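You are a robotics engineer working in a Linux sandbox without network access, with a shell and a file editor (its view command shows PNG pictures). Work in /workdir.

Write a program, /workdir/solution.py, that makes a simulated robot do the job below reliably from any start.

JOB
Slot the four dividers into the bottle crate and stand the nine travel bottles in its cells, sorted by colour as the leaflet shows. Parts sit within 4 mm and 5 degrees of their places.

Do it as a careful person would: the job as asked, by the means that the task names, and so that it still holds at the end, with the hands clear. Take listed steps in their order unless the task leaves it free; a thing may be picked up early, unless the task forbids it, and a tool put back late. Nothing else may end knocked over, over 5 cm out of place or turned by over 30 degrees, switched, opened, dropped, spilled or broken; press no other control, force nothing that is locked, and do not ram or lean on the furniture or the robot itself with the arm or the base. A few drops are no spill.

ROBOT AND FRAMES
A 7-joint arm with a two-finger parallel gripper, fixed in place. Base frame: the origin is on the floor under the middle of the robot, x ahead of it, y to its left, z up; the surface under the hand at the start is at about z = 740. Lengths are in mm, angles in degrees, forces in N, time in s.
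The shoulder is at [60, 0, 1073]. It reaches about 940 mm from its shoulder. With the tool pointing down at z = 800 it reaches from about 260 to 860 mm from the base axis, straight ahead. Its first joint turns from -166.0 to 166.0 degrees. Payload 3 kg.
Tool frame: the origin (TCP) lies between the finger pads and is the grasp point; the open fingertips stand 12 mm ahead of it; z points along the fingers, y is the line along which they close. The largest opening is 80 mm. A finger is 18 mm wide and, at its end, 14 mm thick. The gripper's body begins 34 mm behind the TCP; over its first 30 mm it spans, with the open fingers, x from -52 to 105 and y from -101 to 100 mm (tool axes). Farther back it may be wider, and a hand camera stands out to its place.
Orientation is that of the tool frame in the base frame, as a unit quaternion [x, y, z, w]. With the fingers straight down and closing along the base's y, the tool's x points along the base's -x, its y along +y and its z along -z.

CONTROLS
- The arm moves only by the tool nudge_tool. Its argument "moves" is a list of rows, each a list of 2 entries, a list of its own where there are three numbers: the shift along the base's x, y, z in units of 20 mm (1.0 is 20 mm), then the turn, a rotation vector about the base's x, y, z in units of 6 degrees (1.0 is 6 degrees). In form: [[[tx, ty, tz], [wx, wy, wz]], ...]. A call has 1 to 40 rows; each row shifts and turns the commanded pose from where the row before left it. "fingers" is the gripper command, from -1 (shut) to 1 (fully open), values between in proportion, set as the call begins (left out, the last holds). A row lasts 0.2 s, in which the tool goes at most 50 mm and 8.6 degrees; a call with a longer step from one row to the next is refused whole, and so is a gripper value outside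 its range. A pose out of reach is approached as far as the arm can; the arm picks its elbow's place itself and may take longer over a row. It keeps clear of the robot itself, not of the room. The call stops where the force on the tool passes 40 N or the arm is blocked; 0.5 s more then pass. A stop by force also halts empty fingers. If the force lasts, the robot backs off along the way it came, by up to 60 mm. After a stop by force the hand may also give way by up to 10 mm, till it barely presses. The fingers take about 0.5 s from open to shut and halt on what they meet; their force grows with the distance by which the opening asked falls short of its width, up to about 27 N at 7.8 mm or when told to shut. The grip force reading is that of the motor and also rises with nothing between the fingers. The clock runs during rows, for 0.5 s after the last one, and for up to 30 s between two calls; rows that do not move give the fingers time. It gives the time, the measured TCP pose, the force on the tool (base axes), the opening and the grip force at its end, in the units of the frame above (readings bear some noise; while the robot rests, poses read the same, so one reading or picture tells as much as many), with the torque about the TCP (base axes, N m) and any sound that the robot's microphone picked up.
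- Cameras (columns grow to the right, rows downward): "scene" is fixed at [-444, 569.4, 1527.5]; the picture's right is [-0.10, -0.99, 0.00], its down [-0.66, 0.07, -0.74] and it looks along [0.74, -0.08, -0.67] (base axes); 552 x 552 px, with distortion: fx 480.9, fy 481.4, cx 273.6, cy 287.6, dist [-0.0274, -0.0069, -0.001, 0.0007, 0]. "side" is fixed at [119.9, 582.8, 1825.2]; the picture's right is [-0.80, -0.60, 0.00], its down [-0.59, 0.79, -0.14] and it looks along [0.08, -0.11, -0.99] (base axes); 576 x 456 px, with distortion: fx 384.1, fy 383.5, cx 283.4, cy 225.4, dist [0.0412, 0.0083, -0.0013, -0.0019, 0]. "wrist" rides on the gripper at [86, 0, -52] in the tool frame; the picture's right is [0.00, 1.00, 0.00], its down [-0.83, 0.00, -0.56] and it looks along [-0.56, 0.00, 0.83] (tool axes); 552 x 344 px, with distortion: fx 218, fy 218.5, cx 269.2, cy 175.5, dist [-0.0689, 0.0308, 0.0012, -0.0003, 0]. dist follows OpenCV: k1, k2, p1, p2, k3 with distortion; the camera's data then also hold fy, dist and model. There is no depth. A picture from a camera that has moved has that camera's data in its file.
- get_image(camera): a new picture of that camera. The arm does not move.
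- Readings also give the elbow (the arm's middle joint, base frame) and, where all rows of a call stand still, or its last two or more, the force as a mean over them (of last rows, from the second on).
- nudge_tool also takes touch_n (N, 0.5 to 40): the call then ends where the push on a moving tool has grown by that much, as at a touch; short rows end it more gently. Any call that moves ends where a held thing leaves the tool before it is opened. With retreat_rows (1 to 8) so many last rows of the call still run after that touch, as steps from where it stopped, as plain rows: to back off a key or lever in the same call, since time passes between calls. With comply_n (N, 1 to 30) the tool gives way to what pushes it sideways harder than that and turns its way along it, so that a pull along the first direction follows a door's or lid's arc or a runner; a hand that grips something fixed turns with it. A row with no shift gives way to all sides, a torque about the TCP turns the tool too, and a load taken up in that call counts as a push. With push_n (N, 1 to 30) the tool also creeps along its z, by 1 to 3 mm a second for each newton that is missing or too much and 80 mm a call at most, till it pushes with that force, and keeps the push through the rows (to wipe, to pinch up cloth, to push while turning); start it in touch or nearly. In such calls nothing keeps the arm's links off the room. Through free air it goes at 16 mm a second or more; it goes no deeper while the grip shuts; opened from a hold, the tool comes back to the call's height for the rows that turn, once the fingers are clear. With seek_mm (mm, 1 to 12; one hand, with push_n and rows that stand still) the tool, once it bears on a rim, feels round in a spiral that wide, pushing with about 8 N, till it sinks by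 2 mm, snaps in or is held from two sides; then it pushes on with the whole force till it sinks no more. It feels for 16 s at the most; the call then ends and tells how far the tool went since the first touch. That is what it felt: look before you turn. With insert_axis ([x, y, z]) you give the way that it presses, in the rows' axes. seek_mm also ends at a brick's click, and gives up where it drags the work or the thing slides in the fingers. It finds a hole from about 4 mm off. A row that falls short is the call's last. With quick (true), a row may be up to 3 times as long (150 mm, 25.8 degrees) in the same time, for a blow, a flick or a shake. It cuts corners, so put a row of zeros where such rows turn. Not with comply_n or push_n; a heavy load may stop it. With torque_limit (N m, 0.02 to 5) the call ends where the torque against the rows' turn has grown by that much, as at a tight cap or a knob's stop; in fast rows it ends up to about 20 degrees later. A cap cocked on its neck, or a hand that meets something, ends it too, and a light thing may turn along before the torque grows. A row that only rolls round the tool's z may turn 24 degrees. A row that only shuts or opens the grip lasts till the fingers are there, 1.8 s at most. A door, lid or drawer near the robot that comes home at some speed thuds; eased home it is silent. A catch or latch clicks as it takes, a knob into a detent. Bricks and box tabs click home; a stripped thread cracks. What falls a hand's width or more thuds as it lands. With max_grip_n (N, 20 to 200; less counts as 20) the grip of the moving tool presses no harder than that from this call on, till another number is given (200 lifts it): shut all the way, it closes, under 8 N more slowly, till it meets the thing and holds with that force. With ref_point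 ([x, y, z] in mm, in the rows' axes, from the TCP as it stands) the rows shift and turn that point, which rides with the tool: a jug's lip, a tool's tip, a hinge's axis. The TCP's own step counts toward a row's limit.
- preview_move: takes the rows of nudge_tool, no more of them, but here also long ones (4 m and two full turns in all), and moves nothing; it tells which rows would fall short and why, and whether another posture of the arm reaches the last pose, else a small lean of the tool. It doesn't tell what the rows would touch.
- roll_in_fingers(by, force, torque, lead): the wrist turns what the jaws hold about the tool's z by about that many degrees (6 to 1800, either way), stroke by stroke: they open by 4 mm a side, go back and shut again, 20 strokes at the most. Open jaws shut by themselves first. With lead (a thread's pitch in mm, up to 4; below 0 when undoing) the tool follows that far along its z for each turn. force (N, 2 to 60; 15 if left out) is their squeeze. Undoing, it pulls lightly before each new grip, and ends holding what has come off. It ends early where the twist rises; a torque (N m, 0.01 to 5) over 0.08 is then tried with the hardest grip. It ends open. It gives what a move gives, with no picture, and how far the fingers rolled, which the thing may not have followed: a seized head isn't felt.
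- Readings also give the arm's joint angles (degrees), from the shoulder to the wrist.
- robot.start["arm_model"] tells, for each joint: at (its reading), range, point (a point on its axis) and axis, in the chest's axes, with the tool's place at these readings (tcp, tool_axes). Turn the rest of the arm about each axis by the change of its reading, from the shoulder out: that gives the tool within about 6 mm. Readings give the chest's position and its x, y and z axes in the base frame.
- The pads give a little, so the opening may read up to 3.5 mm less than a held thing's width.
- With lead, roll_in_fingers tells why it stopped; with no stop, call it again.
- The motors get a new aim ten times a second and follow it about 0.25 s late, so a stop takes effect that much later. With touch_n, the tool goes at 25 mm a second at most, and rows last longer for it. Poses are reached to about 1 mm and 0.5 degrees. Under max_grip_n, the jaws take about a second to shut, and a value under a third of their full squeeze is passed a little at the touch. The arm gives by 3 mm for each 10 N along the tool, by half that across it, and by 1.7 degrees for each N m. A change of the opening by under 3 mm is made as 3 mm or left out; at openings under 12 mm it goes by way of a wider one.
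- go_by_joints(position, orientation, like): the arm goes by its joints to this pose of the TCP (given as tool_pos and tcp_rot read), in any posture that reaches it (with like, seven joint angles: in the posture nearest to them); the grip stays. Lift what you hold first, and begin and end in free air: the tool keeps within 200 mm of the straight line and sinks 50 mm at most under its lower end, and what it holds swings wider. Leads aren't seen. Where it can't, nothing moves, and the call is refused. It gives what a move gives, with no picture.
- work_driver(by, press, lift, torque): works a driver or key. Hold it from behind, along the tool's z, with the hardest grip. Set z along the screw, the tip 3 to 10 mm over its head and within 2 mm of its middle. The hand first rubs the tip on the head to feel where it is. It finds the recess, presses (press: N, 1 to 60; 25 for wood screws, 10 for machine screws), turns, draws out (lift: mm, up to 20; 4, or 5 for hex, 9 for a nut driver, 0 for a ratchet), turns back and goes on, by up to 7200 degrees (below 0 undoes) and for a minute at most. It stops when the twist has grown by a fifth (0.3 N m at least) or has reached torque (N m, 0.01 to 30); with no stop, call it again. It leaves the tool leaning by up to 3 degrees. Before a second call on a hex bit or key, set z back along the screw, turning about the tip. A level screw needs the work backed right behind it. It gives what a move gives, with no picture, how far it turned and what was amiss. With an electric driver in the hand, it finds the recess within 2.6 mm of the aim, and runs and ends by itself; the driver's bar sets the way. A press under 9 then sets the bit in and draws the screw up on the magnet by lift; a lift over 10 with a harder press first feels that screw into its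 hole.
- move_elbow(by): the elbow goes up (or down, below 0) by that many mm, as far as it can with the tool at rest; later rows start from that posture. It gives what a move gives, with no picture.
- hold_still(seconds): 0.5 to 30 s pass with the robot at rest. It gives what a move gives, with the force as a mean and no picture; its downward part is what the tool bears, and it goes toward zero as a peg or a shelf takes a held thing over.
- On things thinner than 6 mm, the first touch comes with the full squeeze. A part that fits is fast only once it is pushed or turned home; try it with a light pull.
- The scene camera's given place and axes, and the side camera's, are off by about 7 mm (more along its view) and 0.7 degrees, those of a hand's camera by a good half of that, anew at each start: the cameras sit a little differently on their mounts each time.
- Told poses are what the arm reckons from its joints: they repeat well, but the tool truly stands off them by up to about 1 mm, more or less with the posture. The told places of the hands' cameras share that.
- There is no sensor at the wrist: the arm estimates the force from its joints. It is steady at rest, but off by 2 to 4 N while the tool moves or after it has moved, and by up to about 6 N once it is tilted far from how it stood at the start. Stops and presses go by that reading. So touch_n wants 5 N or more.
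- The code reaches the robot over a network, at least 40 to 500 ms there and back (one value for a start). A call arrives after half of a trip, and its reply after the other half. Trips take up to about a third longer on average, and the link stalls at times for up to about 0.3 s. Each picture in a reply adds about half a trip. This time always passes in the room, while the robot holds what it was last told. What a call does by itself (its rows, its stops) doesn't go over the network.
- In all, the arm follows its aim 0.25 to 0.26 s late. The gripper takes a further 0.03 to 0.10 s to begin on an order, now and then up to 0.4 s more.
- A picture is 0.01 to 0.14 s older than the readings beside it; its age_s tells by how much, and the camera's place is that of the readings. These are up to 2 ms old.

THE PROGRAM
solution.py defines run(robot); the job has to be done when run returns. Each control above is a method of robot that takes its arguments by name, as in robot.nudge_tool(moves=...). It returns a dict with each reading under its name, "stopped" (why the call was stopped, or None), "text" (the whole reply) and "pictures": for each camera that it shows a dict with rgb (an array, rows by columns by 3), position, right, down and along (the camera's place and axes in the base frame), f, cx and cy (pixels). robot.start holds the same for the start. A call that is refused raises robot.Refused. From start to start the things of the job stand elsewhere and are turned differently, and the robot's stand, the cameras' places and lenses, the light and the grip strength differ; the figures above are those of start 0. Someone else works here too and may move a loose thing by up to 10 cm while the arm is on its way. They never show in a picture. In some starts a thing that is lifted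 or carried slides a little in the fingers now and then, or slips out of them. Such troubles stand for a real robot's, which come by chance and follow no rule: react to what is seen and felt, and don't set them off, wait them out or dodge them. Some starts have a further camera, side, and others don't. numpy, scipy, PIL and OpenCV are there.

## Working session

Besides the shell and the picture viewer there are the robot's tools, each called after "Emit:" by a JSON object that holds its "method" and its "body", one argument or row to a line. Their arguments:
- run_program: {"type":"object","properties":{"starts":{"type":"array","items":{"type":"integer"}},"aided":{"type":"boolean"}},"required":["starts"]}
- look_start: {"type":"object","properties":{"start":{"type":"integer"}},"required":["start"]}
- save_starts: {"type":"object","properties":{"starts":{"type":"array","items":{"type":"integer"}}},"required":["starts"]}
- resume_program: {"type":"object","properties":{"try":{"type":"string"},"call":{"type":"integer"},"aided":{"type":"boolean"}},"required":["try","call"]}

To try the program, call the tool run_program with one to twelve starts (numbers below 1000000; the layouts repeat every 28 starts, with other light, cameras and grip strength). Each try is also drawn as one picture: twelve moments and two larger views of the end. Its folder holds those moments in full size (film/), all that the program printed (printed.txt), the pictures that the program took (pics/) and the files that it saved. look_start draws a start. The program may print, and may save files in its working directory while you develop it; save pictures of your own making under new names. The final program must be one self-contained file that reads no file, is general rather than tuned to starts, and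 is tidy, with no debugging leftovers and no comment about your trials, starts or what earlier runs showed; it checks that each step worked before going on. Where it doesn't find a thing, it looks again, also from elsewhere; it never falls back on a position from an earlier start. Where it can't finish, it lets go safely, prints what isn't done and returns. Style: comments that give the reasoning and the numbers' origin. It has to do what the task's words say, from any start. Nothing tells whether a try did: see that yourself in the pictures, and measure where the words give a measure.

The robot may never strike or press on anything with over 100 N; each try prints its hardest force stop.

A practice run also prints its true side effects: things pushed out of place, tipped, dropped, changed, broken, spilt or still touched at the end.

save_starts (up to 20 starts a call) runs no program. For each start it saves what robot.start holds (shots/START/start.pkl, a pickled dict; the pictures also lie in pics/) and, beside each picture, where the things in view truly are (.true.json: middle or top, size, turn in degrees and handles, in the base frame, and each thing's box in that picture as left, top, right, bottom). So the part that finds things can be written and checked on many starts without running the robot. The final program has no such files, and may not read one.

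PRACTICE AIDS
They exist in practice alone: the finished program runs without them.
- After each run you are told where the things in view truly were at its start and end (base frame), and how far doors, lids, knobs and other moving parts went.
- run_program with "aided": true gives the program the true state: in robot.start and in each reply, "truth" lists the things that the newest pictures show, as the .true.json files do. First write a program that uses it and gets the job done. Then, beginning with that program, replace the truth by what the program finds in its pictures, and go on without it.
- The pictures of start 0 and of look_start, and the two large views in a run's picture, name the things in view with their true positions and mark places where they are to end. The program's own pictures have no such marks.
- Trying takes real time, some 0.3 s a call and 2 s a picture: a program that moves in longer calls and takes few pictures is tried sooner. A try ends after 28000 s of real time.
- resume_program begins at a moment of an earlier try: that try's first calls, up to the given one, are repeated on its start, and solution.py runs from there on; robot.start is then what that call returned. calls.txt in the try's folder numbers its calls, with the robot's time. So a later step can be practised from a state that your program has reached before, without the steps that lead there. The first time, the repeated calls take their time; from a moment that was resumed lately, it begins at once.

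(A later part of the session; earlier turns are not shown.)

```bash
cd /workdir && wc -l src/*.py && cat src/80_job.py
```

```text
    39 src/00_head.py
    85 src/10_geom.py
   332 src/20_shapes.py
   160 src/30_view.py
   110 src/35_fit.py
   353 src/40_find.py
   160 src/50_arm.py
   457 src/60_plan.py
   205 src/70_world.py
   160 src/75_scout.py
   343 src/80_job.py
  2404 total
# ---------------------------------------------------------------------------- the job

# For lowering a part: how far over its seat it first meets something, by how much its foot may
# then be off along and across it, and where to try next (x, y, yaw) if it lands on a rim.
Entry = namedtuple("Entry", "height play search")
GROOVE_SEARCH = ((0, 0, 0), *lattice([0], both(0.8), [0]), *lattice(both(1.2), (0, 0.8, -0.8), [0]),
                 *lattice([0], [0], both(0.5)), *lattice([0], both(1.6), [0]), *lattice(both(2.4), [0], [0]))
CELL_SEARCH = ((0, 0, 0), (0, 0, 0), (3, 0, 0), (-3, 0, 0), (0, 2.5, 0), (0, -2.5, 0))
ENTRIES = {"long": Entry(Crate.HEIGHT - Crate.FLOOR, (0.5, 0.4), GROOVE_SEARCH),    # grooves leave 0.7 mm a side
           "short": Entry(Divider.HEIGHT, (0.5, 0.4), GROOVE_SEARCH),
           **dict.fromkeys(COLOURS, Entry(Divider.HEIGHT, (1.5, 1.5), CELL_SEARCH))}    # cells leave 3 mm a side


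class Job:
    """Looks, plans one move, makes it and checks it, till all places are filled."""

    STEPS = 60          # the job takes 13 moves, and up to 4 more for each fallen bottle
    OFF_CENTRE = 2.9    # the job's 4 mm, less twice the error of the measurement

    def __init__(self, robot):
        self.arm, self.world = Arm(robot), World()
        self.planner = Planner(self.arm.model, self.world)
        self.scout = Scout(self.arm, self.world, self.planner)
        self.sure = False           # whether the world is known well enough to plan in it
        self.reseated = Counter()   # by place

    def refit(self, part, views):
        """Follow a resting part over the table. A few views do not tell its height and tilt well."""
        screens, racked = self.world.screens(part), isinstance(part, Divider) and part.stands
        freedom, about = (IN_RACK, None) if racked else (RESTING, pose(part.position))
        fit(part, views, screens, freedom, (12, 8, 5, 3, 2), about)
        still_there = fit(part.at(part.frame), views[-1:], screens, freedom, (2,), about) > 0.5
        if not still_there or racked and divider_quality(part, views, screens) < 0.2:
            raise Trouble(f"the {part.name} is no longer where it was")
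        if part in self.world.loose:
            self.world.settle(part)

    def approach(self, move):
        """Look from aside, then from near, and bring the fingers to the part; tells whether the plan still held."""
        world, arm, scout, part, grip = self.world, self.arm, self.scout, move.part, move.grip
        room, views = self.planner.room(part, tight=True), []
        scout.go_over(room.beside(room.empty_way(part.frame @ grip.frame)[1]))
        arm.set_fingers(move.opening)
        for stage in (1, 0):
            views.append(scout.look())
            world.watch(views[-1])
            self.refit(part, views)
            way = room.empty_way(part.frame @ grip.frame)
            # From aside a part is placed only to some 5 mm, so the last stretch is judged from near.
            if not (room.passes(way[1:], move.opening) if stage else room.admits(part, way[0], move.opening)):
                return False
            arm.move(way[stage + 1])
            scout.way_out = way[stage + 1:]
            # A fingertip may find the ground, or a rack's rail, a little early.
            if not arm.feel(way[stage]) and gap_between(arm.tool, way[0])[0] > 6:
                raise Trouble(f"the hand met something on its way to the {part.name}")
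        return True

    def drag(self, move):
        arm = self.arm
        if arm.feel(shift(z=-12) @ arm.aim):
            raise Trouble(f"the fingers did not find the {move.part.name}")
        arm.attempt(shift(*(move.goal.frame[:3, 3] - move.part.position)) @ arm.aim, pace=0.15, push_n=arm.TOUCH)
        self.scout.way_out = [shift(z=BACK_OFF) @ arm.aim]
        self.world.remove(move.part)
        self.sure = False

    def pick(self, move):
        world, arm, part, grip = self.world, self.arm, move.part, move.grip
        # A divider's edges are 3 mm thick, so the fingertips go 8 mm past them or else press on what it lies on.
        pressed = grip.width == Divider.HEIGHT and not arm.feel(arm.aim @ shift(z=8))
        if pressed:
            arm.attempt(*[arm.aim] * 4, push_n=arm.TOUCH)
        arm.grip()
        if not (arm.holding and grip.width - 7 < arm.opening < grip.width + 4):     # the pads give by 3.5 mm
            arm.set_fingers(move.opening)
            raise Trouble(f"the fingers missed the {part.name}")
        # The pads centre the part between them; along them it stays as the tool's real pose has met it.
        off = inverse(part.frame @ grip.frame) @ arm.tool
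        held = grip.held @ shift(x=off[0, 3], z=off[2, 3]) @ turn(Y, rotation_vector(off)[1])
        if isinstance(part, Divider) and part.stands and world.on_board(part):
            world.racks.append(Rack(part))
        world.remove(part)
        world.held, world.grip = part, grip._replace(held=held)
        self.planner.parked.discard(part)
        self.scout.way_out = self.planner.room().laden_way(arm.aim)[1:]
        arm.attempt(shift(z=25) @ arm.aim, pace=0.1)
        if arm.stopped:
            raise Trouble(arm.stopped)
        if pressed:     # the commanded pose has crept; in free air it is the measured one again
            arm.aim = arm.tool

    def aim_held(self, frame):
        """The pose to command so that the held part comes to a frame, allowing for the arm's present error."""
        return frame @ self.world.grip.held @ inverse(self.arm.tool) @ self.arm.aim

    def set_aside(self, goal):
        """Carry the held part to a free spot, low over the table if there is a way, and set it down by feel."""
        world, arm, scout, part = self.world, self.arm, self.scout, self.world.held
        room, tool = self.planner.room(tight=True), goal.frame @ world.grip.held
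        shortcut = scout.way_out and room.shortcut(part, world.grip, shift(z=-25) @ arm.aim, tool)
        if shortcut:
            scout.way_out = []
            arm.move(shortcut[0], pace=0.3)
            for frame in shortcut[:0:-4][::-1]:
                arm.travel(frame)
        else:
            scout.go_over(room.over(tool))
        scout.way_out = room.laden_way(tool)[1:]
        world.watch(scout.look())
        way = [tool] if shortcut else [scout.way_out[0], tool]
        if not arm.feel(*way) and gap_between(arm.tool, tool)[0] > 30:      # it may have slid down a little
            raise Trouble(f"the {part.name} met something on its way down")

    def carry(self, goal):
        """Bring the held part over its place; gives the goal, revised for how the part then lies in the fingers."""
        world, scout, part = self.world, self.scout, self.world.held
        scout.go_over(self.planner.room().over(goal.frame @ world.grip.held))
        view = scout.look_at_held()
        world.watch(view)
        if not world.follow_crate([view]) and view.sees(world.crate.rim)[1].mean() > 0.2:
            world.doubt(world.crate, "the crate")
        room = self.planner.room(tight=True)
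        for other in self.planner.place_goals(goal.place):
            if gap_between(other.frame, goal.frame)[1] < 90 and room.can_leave(part, world.grip, other):
                scout.way_out = room.laden_way(other.frame @ world.grip.held)[1:]
                self.arm.move(scout.way_out[-1])
                return other
        raise Trouble(f"the {part.name} has shifted in the fingers")

    def lower(self, goal):
        """Bring the held part down into its place, steering by pictures that show both it and the crate.

        The camera's errors then cancel. Where the part lands on a rim, it is lifted and tried a little to the side.
        """
        world, arm, part = self.world, self.arm, self.world.held
        entry, in_crate = ENTRIES[part.kind], inverse(world.crate.frame) @ goal.frame
        hover = entry.height + 6 - goal.drop
        # A part this near its seat is past all rims. Once it has slid in the fingers, its height is not known better.
        near = max(4.0, 12 - goal.drop)

        def target(height, offset=(0, 0, 0)):
            return shift(z=height) @ world.crate.frame @ in_crate @ upright(*offset[:2], 0, offset[2])

        def look():
            world.follow_crate([self.scout.look_at_held()])     # where bottles hide the crate, it stays as it was seen

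        def foot_off(frame):
            return apply(inverse(frame) @ part.frame, part.foot) - part.foot

        if not arm.feel(*(target(height) @ world.grip.held for height in (90, hover + 12))):
            raise Trouble(f"the {part.name} met something on its way down")
        # A touch turns a divider that is held far from its middle, so it is not tried for long.
        for offset in entry.search[:3 if abs(world.grip.held[0, 3]) > 30 else None]:
            for _ in range(4):
                arm.settle(self.aim_held(target(hover, offset)))
                look()
                if np.all(np.abs(foot_off(target(hover, offset))[:, :2]) < entry.play):
                    break
            seat = self.aim_held(target(0, offset))
            arm.feel(seat)
            if isinstance(part, Bottle) and gap_between(arm.tool, seat)[0] < near:
                return
            # A part that has slid down in the fingers is home before the hand is, and a
            # divider with one end on the rim swings in them with too little force to be felt.
            look()
            heights = foot_off(target(0))[:, 2]
            if heights.max() < near:
                return
            arm.move(shift(z=hover + 4 - heights.min()) @ arm.aim, pace=0.3)
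        raise Trouble(f"the {part.name} did not go down into its place")

    def release(self):
        world, arm, part = self.world, self.arm, self.world.held
        arm.set_fingers(world.grip.width + RELEASE)
        world.held = None
        world.loose.append(part)
        self.scout.way_out = self.planner.room().empty_way(arm.aim)[1:]
        arm.attempt(self.scout.way_out.pop(0), pace=0.3)

    def check_centring(self, places, views):
        """A cell has more play than the job allows: a bottle that stands too far to one side is to be set in again."""
        world = self.world
        for place in places:
            if place[0] in COLOURS and self.reseated[place] < 2:
                part, frame = world.placed[place], world.measure(place, views)
                if gap_between(frame, part.frame)[0] > self.OFF_CENTRE:
                    self.reseated[place] += 1
                    world.remove(part)
                    world.loose.append(part.at(frame))

    def check(self, part, goal):
        """See from near, and from higher up and aside, that a part has stayed where it was let go."""
        world, arm, scout = self.world, self.arm, self.scout
        part.frame = shift(z=-goal.drop) @ goal.frame
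        arm.set_fingers(60)
        views = [scout.look()]
        scout.way_out.append(self.planner.room(tight=True).beside(scout.way_out[-1]))
        scout.rise()
        views.append(scout.look())
        # Edge-on, pictures hardly tell a divider's height and tilt, so in the crate it is also looked at face-on.
        slotted = goal.place and isinstance(part, Divider)
        if slotted:
            views += scout.look_at_crate([(0 if part.kind == "long" else 90, 0)], 230)
        share = fit(part, views, world.screens(part), IN_PLACE, (10, 6, 4, 3, 2))
        if share < 0.3 or slotted and not world.confirm(part.at(part.frame), views[-1:]):
            raise Trouble(f"the {part.name} has not stayed where it was put")
        world.settle(part)
        if goal.place in world.placed:
            world.follow_crate(views)
            self.check_centring([goal.place], views)
        elif goal.place:
            raise Trouble(f"the {part.name} does not sit in its place")
        elif part.stands:
            self.planner.parked.add(part)

    def put(self, goal):
        part = self.world.held
        if goal.place:
            goal = self.carry(goal)
            self.lower(goal)
        else:
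            self.set_aside(goal)
        self.release()
        self.check(part, goal)

    def make(self, move):
        self.planner.failures.append((move.part.position, move.grip.frame))
        try:
            if not self.approach(move):
                return
            if not move.grip.width:
                return self.drag(move)
            self.pick(move)
        except Trouble:
            self.world.remove(move.part)    # it is searched for afresh, as it may have been seen wrongly
            raise
        self.put(move.goal)
        self.planner.failures.pop()

    def let_go(self):
        """Set the held part down by feel on a free spot, however it lies in the fingers."""
        spots = self.planner.room().free_spots(self.arm.tool[:3, 3])
        if not spots:
            raise Trouble("the table has no free spot")
        _, x, y, azimuth = spots[0]
        over = pointing_down((x, y, self.world.table.height + CARRY), azimuth)
        self.scout.go_over(over)
        self.arm.feel(shift(z=20 - CARRY) @ over)
        self.world.held.frame = self.arm.tool @ inverse(self.world.grip.held)
        self.release()

    def level_held(self, goal):
        """Stand the held divider on the table, where it settles level in the loosened fingers, and grip it anew."""
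        arm, part = self.arm, self.world.held
        self.set_aside(goal)
        arm.set_fingers(12)
        part.frame = shift(z=-goal.drop) @ goal.frame
        grips = [grip for grip in divider_grips(part.kind) if grip.cost == 0]
        grip = min(grips, key=lambda grip: gap_between(arm.tool, part.frame @ grip.frame)[1])
        arm.move(part.frame @ grip.frame, pace=0.15)
        self.pick(Move(0, part, grip, 12, goal))

    def go_on_with_held(self, place, setbacks):
        """After a setback, try the place again, with a divider once it is levelled.

        A bottle that fails twice more is put aside, to be gripped anew.
        """
        divider = isinstance(self.world.held, Divider)
        goal = setbacks <= 4 and self.planner.goal_for_held(place if setbacks <= 2 and not divider else None)
        if goal and divider:
            self.level_held(goal)
            goal = self.planner.goal_for_held(place)
        if not goal or divider and not goal.place:
            self.let_go()
            raise Trouble("a part had to be set down")
        self.put(goal)

    def inspect(self):
        """A close look at the bottles in the crate; tells whether all places are then well filled."""
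        world, filled = self.world, len(self.world.placed)
        views = self.scout.look_at_crate(((0, 25), (-60, 0), (60, 15)), CARRY - 40)
        world.follow_crate(views)
        world.review(views)
        if len(world.placed) < filled:
            raise Trouble("a bottle is not seen in its place")
        self.check_centring(list(world.placed), views)
        return not world.undone()

    def reorient(self):
        """Survey the table. A bottle that is found to have fallen into its cell may stand anywhere in it."""
        world, undone = self.world, self.world.undone()
        self.scout.survey()
        self.sure = True
        if not world.held and any(place in world.placed and place[0] in COLOURS for place in undone):
            self.inspect()

    def work(self):
        world, setbacks = self.world, 0
        fruitless = Counter()       # by kind: how often no move was found
        for _ in range(self.STEPS):
            try:
                if not self.sure:
                    self.reorient()
                if not world.undone() and self.inspect():
                    return
                # A bottle that cannot be had may come to light once the others are out of the way.
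                place = min(world.undone(), key=lambda place: place[0] in COLOURS and fruitless[place[0]] // 2)
                if fruitless[place[0]] >= 4:
                    return
                if world.held:
                    self.go_on_with_held(place, setbacks)
                    continue
                move, setbacks = self.planner.choose(place), 0
                if not move:
                    fruitless[place[0]] += 1
                    raise Trouble(f"no way was found to fetch a {place[0]} part")
                self.make(move)
            except (Trouble, self.arm.robot.Refused) as trouble:
                print(f"Looking again: {trouble}.")
                self.sure, setbacks = False, setbacks + 1
                if not self.arm.holding:
                    world.held = None
                if setbacks > 8:
                    return

    def finish(self):
        """Leave the hand empty and clear of everything."""
        try:
            if self.world.held:
                self.let_go()
            self.scout.rise()
        except (Trouble, self.arm.robot.Refused) as trouble:
            print(f"The hand could not be cleared: {trouble}.")


def run(robot):
    job = Job(robot)
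    job.work()
    job.finish()
    undone = [kind + (" divider" if kind in DIVIDERS else " bottle") for kind, _ in job.world.undone()]
    if undone:
        print(f"Not in place: {', '.join(undone)}.")
```

```bash
cd /workdir && cat src/70_world.py src/75_scout.py
```

```text
# ---------------------------------------------------------------------------- keeping track of things

class World:
    """Where everything is, as last seen."""

    def __init__(self):
        self.lens = Lens()
        self.table = self.crate = self.leaflet = None
        self.boards, self.racks = [], []
        self.loose = []                 # parts that are neither in their places nor in the hand
        self.placed = {}                # parts by their entries in PLACES
        self.held = self.grip = None    # the part in the hand, and the grip on it as last seen
        self.doubts = Counter()         # how often a glance did not find a thing where it should be

    def things(self, *but):
        everything = [self.crate, self.leaflet, *self.boards, *self.racks, *self.loose, *self.placed.values()]
        return [thing for thing in everything if thing and thing not in but]

    def screens(self, *but):
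        """The things that can hide others."""
        return [thing for thing in self.things(*but) if not thing.GROUND]

    def undone(self):
        return [place for place in PLACES if place not in self.placed]

    def missing(self):
        """How many parts of each kind are not accounted for."""
        counts = Counter(kind for kind, _ in PLACES)
        counts.subtract(part.kind for part in [*self.loose, *self.placed.values(), self.held] if part)
        return counts

    def remove(self, part):
        self.loose = [other for other in self.loose if other is not part]
        self.placed = {place: other for place, other in self.placed.items() if other is not part}

    def in_crate(self, part):
        x, y, _ = np.abs(apply(inverse(self.crate.frame), part.position))
        return x < Crate.HALF_X and y < Crate.HALF_Y

    def on_board(self, part):
        return any(board.bears(part) for board in self.boards)

    def is_bare(self, point):
        """Whether the table under a point has neither a board nor the crate on it."""
        return all(thing.distance(np.r_[point[:2], thing.position[2] + 1]) > 0 for thing in [self.crate, *self.boards])

    def sits_in(self, part, place):
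        """Whether a part is down in that place. Grooves and cells then hold it as nearly as the job asks."""
        off = inverse(self.crate.place(*place)) @ part.frame
        turned = abs(wrap(heading(off[:3, 0]), 180))
        return np.linalg.norm(off[:2, 3]) < 8 and abs(off[2, 3]) < 4 and tilt_of(off) < 7 and turned < 15

    def settle(self, part):
        """Note a loose part that sits in a place of its kind, or set one that stands on what it stands on.

        Either is known better than a fit can tell.
        """
        for place in self.undone():
            if place[0] == part.kind and self.sits_in(part, place):
                self.remove(part)
                self.placed[place], part.frame = part, self.crate.place(*place)
                return
        floor = self.table.height + (Crate.FLOOR if self.in_crate(part) else Board.HEIGHT * self.on_board(part))
        height = floor + part.STANDING
        if tilt_of(part.frame) < (10 if isinstance(part, Divider) else 5) and abs(part.position[2] - height) < 5:
            part.frame = upright(*part.position[:2], height, heading(part.frame[:3, 0]))

    def put_crate(self, frame):
        """What is in the crate goes with it."""
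        self.crate.frame = frame
        for place, part in self.placed.items():
            part.frame = self.crate.place(*place)

    def follow_crate(self, views):
        """Refit the crate; tells whether it is seen about where it was.

        A wide search can take a wall's inner edge for its outer one, so it has to beat a narrow one.
        """
        fits = []
        for reaches in ((3, 2, 2), (8, 5, 3, 2, 2)):
            crate = self.crate.at(self.crate.frame)
            fits.append((fit(crate, views, self.screens(self.crate), NUDGED, reaches), crate.frame))
        share, frame = max(fits, key=itemgetter(0))
        if share >= 0.5:
            self.put_crate(frame)
        return share >= 0.5

    def find_fixtures(self, views):
        """The table, the crate, the boards and the leaflet; tells whether the first two were found."""
        self.table = self.table or find_table(views)
        if not self.table:
            return False
        low, high, height = self.table.low - 40, self.table.high + 40, self.table.height
        if not (self.crate and self.follow_crate(views)):
            crate = find_crate(views, Plan(low, high, 4.0), height)
            if not crate or fit(crate, views, (), SLIDING if self.crate else (30, 30, 5, 0.001, 0.001, 20)) < 0.25:
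                return False
            if self.crate:
                facing = crate.frame[:3, 0] @ self.crate.frame[:3, 0] > 0
                self.put_crate(crate.frame @ turn(Z, 0 if facing else 180))
                self.follow_crate(views)
            else:
                self.crate = crate
        self.boards = find_boards(views, Plan(low, high, 6.0), height) or self.boards
        self.leaflet = find_leaflet(views, Plan(low, high, 6.0), height) or self.leaflet
        for thing in self.boards + [self.leaflet] * bool(self.leaflet):
            fit(thing, views, [self.crate], SLIDING)
        return True

    def confirm(self, part, views):
        """Refit a part in several views; tells whether it is there."""
        screens, inside = self.screens(part), part.stands and self.in_crate(part)
        if inside:
            freedom = IN_PLACE
        elif isinstance(part, Divider):
            freedom = IN_RACK if part.stands else NEARBY
        else:
            freedom = UPRIGHT if tilt_of(part.frame) < 3 else NEARBY
        share = fit(part, views, screens, freedom, (6, 4, 3, 2))
        if isinstance(part, Bottle):
            if inside:      # little more than its cap is seen
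                return share > 0.35 and bottle_evidence(part, views, screens)["cap"] > 0.3
            return is_borne(part, self.table, screens) and bottle_quality(part, share, views, screens) > 0.35
        if not part.stands:
            return share * plate_quality(part, views, screens) > 0.25
        # One that is caught halfway down its grooves still has its ends right, which is up to half of its edges.
        return share * divider_quality(part, views, screens) > 0.12 and (share > 0.55 or not inside)

    def review(self, views):
        """Strike off the placed parts that are not seen in their places. Bottles hide the dividers, but prove them."""
        bottles = {place: part for place, part in self.placed.items() if isinstance(part, Bottle)}
        for place, part in list((bottles or self.placed).items()):
            if not (self.confirm(part, views) and self.sits_in(part, place)):
                self.remove(part)
            part.frame = self.crate.place(*place)

    def measure(self, place, views):
        """Where in its cell a placed bottle stands; as the crate is fitted in the same views, their errors cancel."""
        twin = self.placed[place].at(self.crate.place(*place))
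        share = fit(twin, views, self.screens(self.placed[place]), SEATED, (6, 4, 3, 2))
        return twin.frame if share > 0.5 else self.crate.place(*place)

    def search_grooves(self, views):
        """A divider that slips over its place may fall right into it."""
        for place in self.undone():
            if place[0] in DIVIDERS and self.missing()[place[0]]:
                divider = Divider(self.crate.place(*place), place[0])
                if self.confirm(divider, views) and self.sits_in(divider, place):
                    self.placed[place] = divider.at(self.crate.place(*place))

    def search_cells(self, views):
        """A bottle that has got into a cell shows little but its cap; what is missing helps to tell its colour."""
        for place in self.undone():
            colours = [colour for colour in COLOURS if self.missing()[colour]]
            bottle = place[0] in COLOURS and colours and Bottle(self.crate.place(*place), None)
            if bottle and all(part.distance(bottle.position) > 0 for part in self.loose):
                seen = bottle_evidence(bottle, views, self.screens())
                bottle = Bottle(bottle.frame, max(colours, key=seen.get))
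                if seen["cap"] > 0.5 and self.confirm(bottle, views) and self.sits_in(bottle, place):
                    self.loose.append(bottle)

    def find_parts(self, views):
        """Drop the parts that are no longer where they were, and search for all that are missing."""
        dividers = [thing for thing in self.things() if isinstance(thing, Divider) and thing.stands]
        for view in views:
            view.set_apart(self.crate)
            view.keep_to_table(self.table, self.leaflet, dividers)
        self.review(views)
        self.loose = [part for part in self.loose if self.confirm(part, views)]
        if any(self.missing()[kind] for kind in COLOURS):
            self.loose += find_standing_bottles(views, self.table, self.missing(), self.screens())
        # The dividers have a board to themselves, so the one with fewer bottles comes first.
        bottles = [part for part in self.loose if isinstance(part, Bottle)]
        for board in sorted(self.boards, key=lambda board: sum(map(board.bears, bottles))):
            if any(self.missing()[kind] for kind in DIVIDERS):
                self.loose += find_dividers(views, board, self.missing(), self.screens())
        self.search_grooves(views)
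        for group in [(colour,) for colour in COLOURS] + [DIVIDERS]:
            kinds = [kind for kind in self.missing().elements() if kind in group]
            if kinds:
                self.loose += find_fallen_parts(views, self.table, kinds, self.screens())
        if self.placed:
            self.search_cells(views)
        for part in self.loose:
            self.settle(part)

    def doubt(self, thing, name):
        """A doubt that surveys have twice found groundless is not raised again."""
        self.doubts[thing] += 1
        if self.doubts[thing] <= 2:
            raise Trouble(f"{name} is no longer where it was")

    def watch(self, view):
        """Raise Trouble if the picture shows bare ground where a bottle or the crate should be."""
        view.set_apart(self.crate)
        for bottle in self.loose:
            if isinstance(bottle, Bottle):
                seen = bottle_evidence(bottle, [view], self.screens())
                if seen["cap"] < -0.1 and seen[bottle.colour] < 0.05 or seen[bottle.colour] < -0.3:
                    self.doubt(bottle, f"a {bottle.name}")
        shares = poll([view], self.crate.rim, ["table", "wood"], self.screens(self.crate))
        if shares["table"].sum() > max(4, 0.4 * shares["wood"].sum()):
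            self.doubt(self.crate, "the crate")


# ---------------------------------------------------------------------------- getting about and looking

class Scout:
    """Takes the hand about at carrying height, and takes the pictures."""

    RINGS = ((350, 15), (520, 22), (680, 15))    # for a survey: the TCP's distance from the shoulder, and its lean
    SWEEP, WIDEST = 22.0, 100.0                  # degrees between its pictures, and from straight ahead at most

    def __init__(self, arm, world, planner):
        self.arm, self.world, self.planner = arm, world, planner
        self.way_out = []           # poses through which the hand gets back to carrying height
        self.azimuths = None
        self.calibrated = self.oriented = False

    def free_radius(self):
        """How far out the hand can swing round. Only the leaflet is high enough to be in a held part's way."""
        if not (self.world.held and self.world.leaflet):
            return FAR
        skin = self.world.leaflet.skin
        high = skin[skin[:, 2] > self.world.table.height + CARRY - 2 * Bottle.HALF - 30]
        return np.clip(np.linalg.norm(high[:, :2] - self.arm.model.shoulder[:2], axis=1).min() - 110, 350, FAR)

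    def rise(self):
        """Get back to carrying height the way the hand came."""
        way, self.way_out = self.way_out, []
        height = (self.world.table.height if self.world.table else NOMINAL_TABLE) + CARRY
        last = way[-1] if way else self.arm.aim
        way.append(self.arm.model.drawn_in(last, max(height, last[2, 3]), self.free_radius()))
        if max(gap_between(self.arm.aim, way[-1])) > 2 and not self.arm.attempt(*way):
            self.arm.move(way[-1])

    def go_over(self, frame):
        """Go to a pose at carrying height."""
        self.rise()
        gate = self.arm.model.drawn_in(frame, frame[2, 3], self.free_radius())
        self.arm.travel(gate)
        if gap_between(gate, frame)[0] > 1:
            self.arm.move(frame)

    def look(self, masked=True):
        """A picture; unless `masked`, the held part is not hidden from the fits."""
        picture, held = self.arm.robot.get_image(camera="wrist")["pictures"]["wrist"], self.world.held
        riders = [Hand(self.arm.tool, self.arm.opening, whole=False)]
        if held:
            held.frame = self.arm.tool @ inverse(self.world.grip.held)
            riders += [held.at(held.frame)] * masked
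        return View(picture, self.world.lens, riders)

    def look_at_held(self):
        """Measure how the part lies in the fingers.

        Its height and tilt there are known better from the grip than a picture tells, so it is only
        taken to have slid or swung where that fits clearly better.
        """
        view, part, tool = self.look(masked=False), self.world.held, self.arm.tool
        screens, best = self.world.screens(), part.at(part.frame)
        best_score = fit(best, [view], screens, GRIPPED[type(part)], (8, 5, 3, 2), about=tool)
        slips = lattice((0, 8, -8, 16, -16), [0], (0, 8, 16, 24, -8), [0], (0, 8, -8), [0])    # a fit bridges 4 mm
        for slip in sorted(slips, key=np.linalg.norm):
            if best_score > 0.82 - 0.005 * np.linalg.norm(slip):
                break
            guess = part.at(tool @ step_pose(slip) @ inverse(tool) @ part.frame)
            share = fit(guess, [view], screens, SLID[type(part)], (12, 8, 5, 3, 2), about=tool)
            score = share - 0.1 - 0.004 * sum(gap_between(part.frame, guess.frame))
            if score > best_score:
                best, best_score = guess, score
        if best_score < 0.3:
            raise Trouble(f"the {part.name} lies strangely in the fingers")
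        part.frame = best.frame
        self.world.grip = self.world.grip._replace(held=inverse(part.frame) @ tool)
        view.riders.append(best)
        return view

    def ring_point(self, azimuth, radius, height):
        out = radius * np.array([np.cos(np.radians(azimuth)), np.sin(np.radians(azimuth))])
        return np.r_[self.arm.model.shoulder[:2] + out, height]

    def look_from(self, azimuth, radius, lean, yaw=0.0):
        self.go_over(pointing_down(self.ring_point(azimuth, radius, NOMINAL_TABLE + CARRY + 10), azimuth + yaw, lean))
        return self.look()

    def sweep(self):
        """Pictures along the first ring, to either side for as long as the table goes on."""
        start = heading(self.arm.tool[:3, 3] - self.arm.model.shoulder)
        views = {start: self.look_from(start, *self.RINGS[0])}
        for step in (-self.SWEEP, self.SWEEP):
            azimuth = start
            while abs(azimuth + step) < self.WIDEST:
                wedge = lattice(azimuth + step * np.linspace(1, 2.2, 8), range(300, 900, 20), [NOMINAL_TABLE])
                ahead = np.array([self.ring_point(*at) for at in wedge])
                if poll([views[azimuth]], ahead, ["table"])["table"].mean() < 0.06:
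                    break
                azimuth += step
                views[azimuth] = self.look_from(azimuth, *self.RINGS[0])
        self.azimuths = sorted(views)
        return list(views.values())

    def look_round(self, yaw):
        """Pictures of the whole table from rings round the robot; with a yaw, from between the usual places.

        A held part stays over the table, by a bottle's length inside its edge.
        """
        views = [] if self.azimuths else self.sweep()
        for radius, lean in self.RINGS[bool(views):]:
            radius = min(radius, self.free_radius())
            here = heading(self.arm.tool[:3, 3] - self.arm.model.shoulder)
            backward = abs(self.azimuths[0] - here) > abs(self.azimuths[-1] - here)
            for azimuth in self.azimuths[::-1 if backward else 1]:
                spot = self.ring_point(azimuth + yaw / 5, radius, 0)
                if not self.world.held or self.world.table.inset(spot[None])[0] > Bottle.HALF * 2:
                    views.append(self.look_from(azimuth + yaw / 5, radius, lean, yaw))
        return views

    def look_at(self, point, yaw, lean, height):
        """A picture with the point 9 degrees over its middle, clear of the fingers; None if out of reach."""
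        frame = pointing_down((0, 0, height), yaw, lean)
        eye, ray = apply(frame, Hand.CAMERA), frame[:3, :3] @ (-0.42, 0, 0.91)
        frame = shift(*(point - eye - ray * (point[2] - eye[2]) / ray[2])) @ frame
        room = self.planner.room()
        way = [frame, room.over(frame)]
        if not (room.reaches(way) and room.clears(Hand(frame, Hand.WIDEST), way, 15)):
            return None
        self.go_over(way[-1])
        self.way_out = way[1:]
        self.arm.move(frame)
        return self.look()

    def look_at_crate(self, angles, height):
        """Pictures of the crate, for pairs of the tool's yaw from the crate's side and its lean."""
        crate = self.world.crate
        outward = heading(crate.position - self.arm.model.shoulder)
        front = outward + wrap(heading(crate.frame[:3, 1]) - outward, 180)
        top = apply(crate.frame, (0, 0, Crate.HEIGHT))
        views = [self.look_at(top, front + yaw, lean, crate.position[2] + height) for yaw, lean in angles]
        return [view for view in views if view]

    def survey(self):
        """Find everything anew; what is not found is looked for from other places as well."""
        world, views = self.world, []
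        if not world.held:
            self.rise()
            self.arm.set_fingers(Hand.WIDEST)
        for yaw in (0, -45, 45):
            views += self.look_round(yaw)
            if not world.find_fixtures(views):
                continue
            if not self.calibrated:
                close = self.look_at_crate(((-60, 0), (0, 25), (90, 0), (90, 25), (0, 0)), 210)
                self.calibrated = len(close) > 2 and calibrate(world.lens, world.crate, close, ()) > 0.6
                world.table.height = world.crate.position[2]
                views += close
                world.find_fixtures(views)
            world.find_parts(views)
            self.oriented = self.oriented or face_label(world.crate, views, world.screens(world.crate))
            if self.calibrated and self.oriented and not +world.missing():
                return
        if not (world.crate and self.calibrated and self.oriented):
            raise Trouble("the crate or its label was not found")
```

```bash
cd /workdir && cat src/35_fit.py && grep -n "def divider_quality" -A32 src/40_find.py && grep -n "class Divider" -A60 src/20_shapes.py
```

```text
# ---------------------------------------------------------------------------- fitting shapes to edges

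# How far a fit may move a thing, as standard deviations along and about the thing's own axes.
NEARBY = (10, 10, 10, 8, 8, 15)
UPRIGHT = (10, 10, 4, 0.3, 0.3, 15)
SLIDING = (30, 30, 0.01, 0.001, 0.001, 20)
NUDGED = (10, 10, 0.01, 0.001, 0.001, 5)
IN_RACK = (30, 30, 0.5, 3, 0.1, 20)     # a divider may lean by some 3 degrees between its rails
IN_PLACE = (3, 3, 4, 1.5, 1.5, 4)
SEATED = (3, 3, 0.3, 0.2, 0.2, 4)
# These count in the base's and in the tool's axes. Flat pads fix a part sideways; along them it can slide and swing.
RESTING = (10, 10, 1, 0.5, 0.5, 15)
GRIPPED = {Divider: (3, 0.8, 0.8, 0.1, 0.2, 0.3), Bottle: (1.5, 0.7, 0.3, 0.2, 0.2, 3)}
SLID = {Divider: (4, 0.8, 3, 0.1, 2, 0.3), Bottle: (3, 0.7, 3, 0.5, 1, 3)}


def match_edges(thing, view, others, reach):
    """Pair the thing's visible edges with those in the picture, up to `reach` pixels away.

    Gives the points (base frame), how many pixels each moves across its edge for a mm along
    the base's axes, the pixels it is off, and the edges' clarity and colour class.
    """
    eye = view.eye
    spacing = np.clip(np.linalg.norm(thing.position - eye) / 50, 2.5, 8)
    groups = thing.edges(apply(inverse(thing.frame), eye), spacing)
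    if reach > 5:   # from afar, edges with no colour to tell them by are too easily mixed up
        groups = [group for group in groups if group[2]]
    points = apply(thing.frame, np.vstack([group[0] for group in groups]))
    directions = np.vstack([group[1] for group in groups]) @ thing.frame[:3, :3].T
    colours = np.concatenate([np.full(len(group[0]), group[2] or "") for group in groups])
    # Points are drawn toward the eye a little, so that what touches the thing does not hide it.
    lifted = points + 3 * unit(eye - points)
    pixels, visible = view.sees(lifted, [other for other in others if other is not thing], 1.0)
    visible[visible] = ~thing.hides(eye, lifted[visible], -0.7)
    points, directions, pixels, colours = points[visible], directions[visible], pixels[visible], colours[visible]
    rates = (view.project(points[:, None] + 0.1 * np.eye(3))[0] - pixels[:, None]) / 0.1
    normals = unit(np.einsum("ni,nij->nj", directions, rates))[:, ::-1] * [1, -1]
    off, clarity = np.zeros(len(points)), np.zeros(len(points))
    for colour in set(colours):
        same = colours == colour
        off[same], clarity[same] = view.find_edges(pixels[same], normals[same], reach, colour)
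    return points, np.einsum("nij,nj->ni", rates, normals), off, clarity, colours


def influence(frame, points, rates):
    """How the pixels follow a small shift and turn along a frame's own axes."""
    lever = np.radians(np.cross(points - frame[:3, 3], rates))
    return np.c_[rates @ frame[:3, :3], lever @ frame[:3, :3]]


def edge_weights(off, clarity, reach):
    """Wrong pairings are many, so their pull falls off fast beyond a third of the reach."""
    return clarity / (1 + (off / max(0.5, reach / 3)) ** 2) ** 2


def fit(thing, views, others, freedom, reaches=(8, 5, 3, 2, 2), about=None):
    """Move the thing till its edges lie on those in the views; gives the share that then do.

    It is held to its pose as loosely as `freedom` says, along and about the axes of the frame `about` or its own.
    """
    handle = about = thing.frame if about is None else about
    mount = inverse(about) @ thing.frame
    # Two more unknowns take up the haze of body and cap, which would else be taken for a change in distance.
    stiffness = np.diag(1 / np.square(np.r_[freedom, 1, 1]))
    step, share = np.zeros(8), 0.0
    for reach in reaches:
        matches = [match_edges(thing, view, others, reach) for view in views]
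        if sum(len(match[0]) for match in matches) < len(step):
            return 0.0
        points, rates, off, clarity, colours = (np.concatenate(column) for column in zip(*matches))
        haze = thing.HAZE * np.linalg.norm(rates, axis=1) + 0.3     # and 0.3 pixels of blur
        rows = np.c_[influence(handle, points, rates), haze * np.isin(colours, COLOURS), haze * (colours == "neutral")]
        strayed = inverse(about) @ handle
        strayed = np.r_[strayed[:3, 3], rotation_vector(strayed), 0, 0]
        step[:6] = 0
        for _ in range(4):
            weighted = rows.T * edge_weights(off - rows @ step, clarity, reach)
            step = np.linalg.solve(weighted @ rows + stiffness, weighted @ off - stiffness @ strayed)
        handle = handle @ step_pose(step[:6])
        thing.frame = handle @ mount
        share = np.mean((np.abs(off - rows @ step) < 1.0) & (clarity > 0.1))
    return share


def calibrate(lens, crate, views, others):
    """Find the wrist camera's true place from views of the crate with the tool turned about.

    The unknowns are the camera's place on its mount (told to about 4 mm and 0.4 degrees), the
    crate's place on the level table, and a small error of the arm for each view.
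    """
    spread = np.r_[[4] * 3, [0.5] * 3, 30, 30, 10, 0.001, 0.001, 20, ([0.3] * 3 + [0.03] * 3) * len(views)]
    for reach in (14, 10, 6, 4, 3, 2, 2):
        blocks, offs, clarities = [], [], []
        for index, view in enumerate(views):
            points, rates, off, clarity, _ = match_edges(crate, view, others, reach)
            block = np.zeros((len(points), len(spread)))
            block[:, :6] = block[:, 12 + 6 * index:18 + 6 * index] = -influence(view.frame, points, rates)
            block[:, 6:12] = influence(crate.frame, points, rates)
            blocks.append(block), offs.append(off), clarities.append(clarity)
        rows, off, clarity = np.vstack(blocks), np.concatenate(offs), np.concatenate(clarities)
        strayed = np.r_[lens.correction[:3, 3], rotation_vector(lens.correction), np.zeros(len(spread) - 6)]
        step = np.zeros(len(spread))
        for _ in range(4):
            weighted = rows.T * 4 * edge_weights(off - rows @ step, clarity, reach)
            step = np.linalg.solve(weighted @ rows + np.diag(spread ** -2), weighted @ off - strayed / spread ** 2)
        lens.correction = lens.correction @ step_pose(step[:6])
        crate.frame = crate.frame @ step_pose(step[6:12])
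    return np.mean((np.abs(off - rows @ step) < 1.0) & (clarity > 0.1))


117:def divider_quality(divider, views, others):
118-    """How well the views show grey all along the divider's upper part and none past its ends."""
119-    xs = np.r_[-divider.half - 12, np.linspace(8 - divider.half, divider.half - 8, 12), divider.half + 12]
120-    points = lattice(xs, [0], (-3, -12, -24))
121-    screens = [other for other in others if other is not divider]
122-    grey = poll(views, apply(divider.frame, points), ["neutral"], screens)["neutral"].reshape(len(xs), -1).mean(1)
123-    return grey[1:-1].reshape(6, 2).mean(1).min() - 0.7 * grey[[0, -1]].max()
124-
125-
126-def find_dividers(views, board, wanted, others):
127-    """Dividers that stand in their racks on a board: thin grey lines at the height of their upper edges."""
128-    plan = Plan(board.position[:2] - 200, board.position[:2] + 200, 3.0)
129-    top = board.position[2] + Board.HEIGHT + Divider.HEIGHT
130-    grey = plan.poll(views, top - 4, ["neutral"], others)["neutral"]
131-    candidates = []
132-    for kind in DIVIDERS:
133-        half = Divider.LENGTHS[kind] / 2
134-        layers = [(grey, band(half, 0, -9, plan.cell * 0.6)),
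135-                  (-0.6 * grey, band(half, 0, 7, 16)),
136-                  (-0.4 * grey, lambda x, y: (np.abs(np.abs(x) - half - 17) < 13) & (np.abs(y) < 3))]
137-        for _, x, y, yaw in plan.match(layers, half + 32, np.arange(0, 180, 2), wanted[kind] and 8, apart=30):
138-            divider = Divider(upright(x, y, top, yaw), kind)
139-            share = fit(divider, views, others, IN_RACK, (6, 4, 3, 2))
140-            candidates.append((share * divider_quality(divider, views, others), divider))
141-    found = []
142-    for quality, divider in sorted(candidates, key=itemgetter(0), reverse=True):
143-        middle = apply(divider.frame, lattice((-30, 0, 30), [0], [-20]))
144-        needed = sum(other.kind == divider.kind for other in found) < wanted[divider.kind]
145-        free = all(other.distance(middle).min() > 10 for other in found + others)
146-        if quality > 0.15 and needed and free and board.bears(divider):
147-            found.append(divider)
148-    return found
149-
213:class Divider(Thing):
214-    """A divider; its frame lies in the middle of its upper edge, x along it and z up."""
215-
216-    HEIGHT, THICKNESS, CHAMFER = 70.0, 3.0, 2.0
217-    LENGTHS = {"long": 188.0, "short": 125.0}
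218-    SLOTS = {"long": (Crate.PITCH_X / 2, -HEIGHT / 4), "short": (Crate.PITCH_Y / 2, -HEIGHT * 3 / 4)}   # their middles
219-    # Points to press on: the middle first, and next one along its length.
220-    SPINE = lattice((0, 25, -25, 50, -50), [0], np.array((0, 22, -22)) - HEIGHT / 2)[np.r_[0, 3, 1, 2, 4:15]]
221-    STANDING = HEIGHT       # its frame's height over what it stands on
222-    colour = "neutral"
223-
224-    def __init__(self, frame, kind):
225-        super().__init__(frame)
226-        self.kind, self.half = kind, self.LENGTHS[kind] / 2
227-        self.name = kind + " divider"
228-        self.foot = lattice(both(self.half), [0], [-self.HEIGHT])
229-        ends = lattice(both(self.half), both(self.THICKNESS / 2), (self.CHAMFER - self.HEIGHT, -self.CHAMFER))
230-        rims = lattice(both(self.half - self.CHAMFER), both(self.THICKNESS / 2), (-self.HEIGHT, 0))
231-        self.parts = (Convex(np.vstack([ends, rims])),)
232-
233-    def ring(self, out):
234-        """Points in its plane, so far outside its outline."""
235-        corners = lattice(both(self.half + out), [0], (-self.HEIGHT - out, out))
236-        return along_line(corners[[0, 1, 3, 2, 0]], 12)[0]
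237-
238-    def edges(self, eye, spacing):
239-        """Seen edge-on, only the 3 mm of its lower corner tell where along itself it is, so they count sixfold."""
240-        result = super().edges(eye, spacing)
241-        if abs(eye[0]) > self.half and abs(eye[1]) < 0.2 * eye[2]:
242-            side = np.sign(eye[0])
243-            corner = lattice([side * self.half], np.linspace(-0.6, 0.6, 6), [self.CHAMFER - self.HEIGHT])
244-            result.append((corner, np.tile(-side * Y, (len(corner), 1)), self.colour))
245-        return result
246-
247-
248-class Rack(Thing):
249-    """The pair of rails in which a divider stood; its frame lies in the middle of its underside."""
250-
251-    HEIGHT, GROUND = 14.0, True
252-
253-    def __init__(self, divider):
254-        super().__init__(divider.frame @ shift(z=-Divider.HEIGHT))
255-        self.parts = (box(both(0.6 * divider.half), both(8), (0, self.HEIGHT)),)
256-
257-
258-def oblong(scale, z, count=32):
259-    """A ring round a bottle: a superellipse of 52 x 30 mm, shrunk by `scale`."""
260-    angle = np.arange(count) * 2 * np.pi / count
261-    x, y = np.cos(angle), np.sin(angle)
262-    size = scale / (np.abs(x) ** 2.7 + np.abs(y) ** 2.7) ** (1 / 2.7)
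263-    return np.c_[26 * x * size, 15 * y * size, np.full(count, z)]
264-
265-
266-class Bottle(Thing):
267-    """A bottle; its frame lies in its middle, x along its width and z toward the cap."""
268-
269-    HALF, WIDTH, THICKNESS, SHOULDER = 66.5, 52.0, 30.0, 42.7
270-    PROFILE = ((0.83, -HALF), (0.975, 4 - HALF), (0.975, SHOULDER), (0.945, 58.5), (0.87, 66.2))   # scale and z
271-    HAZE = 0.8
272-    LABEL = (19.3, 11.5, -47.0, 27.0)    # x and y of its upright edges, its foot and its top
273-    SKIN = np.vstack([oblong(*ring) for ring in PROFILE])
```

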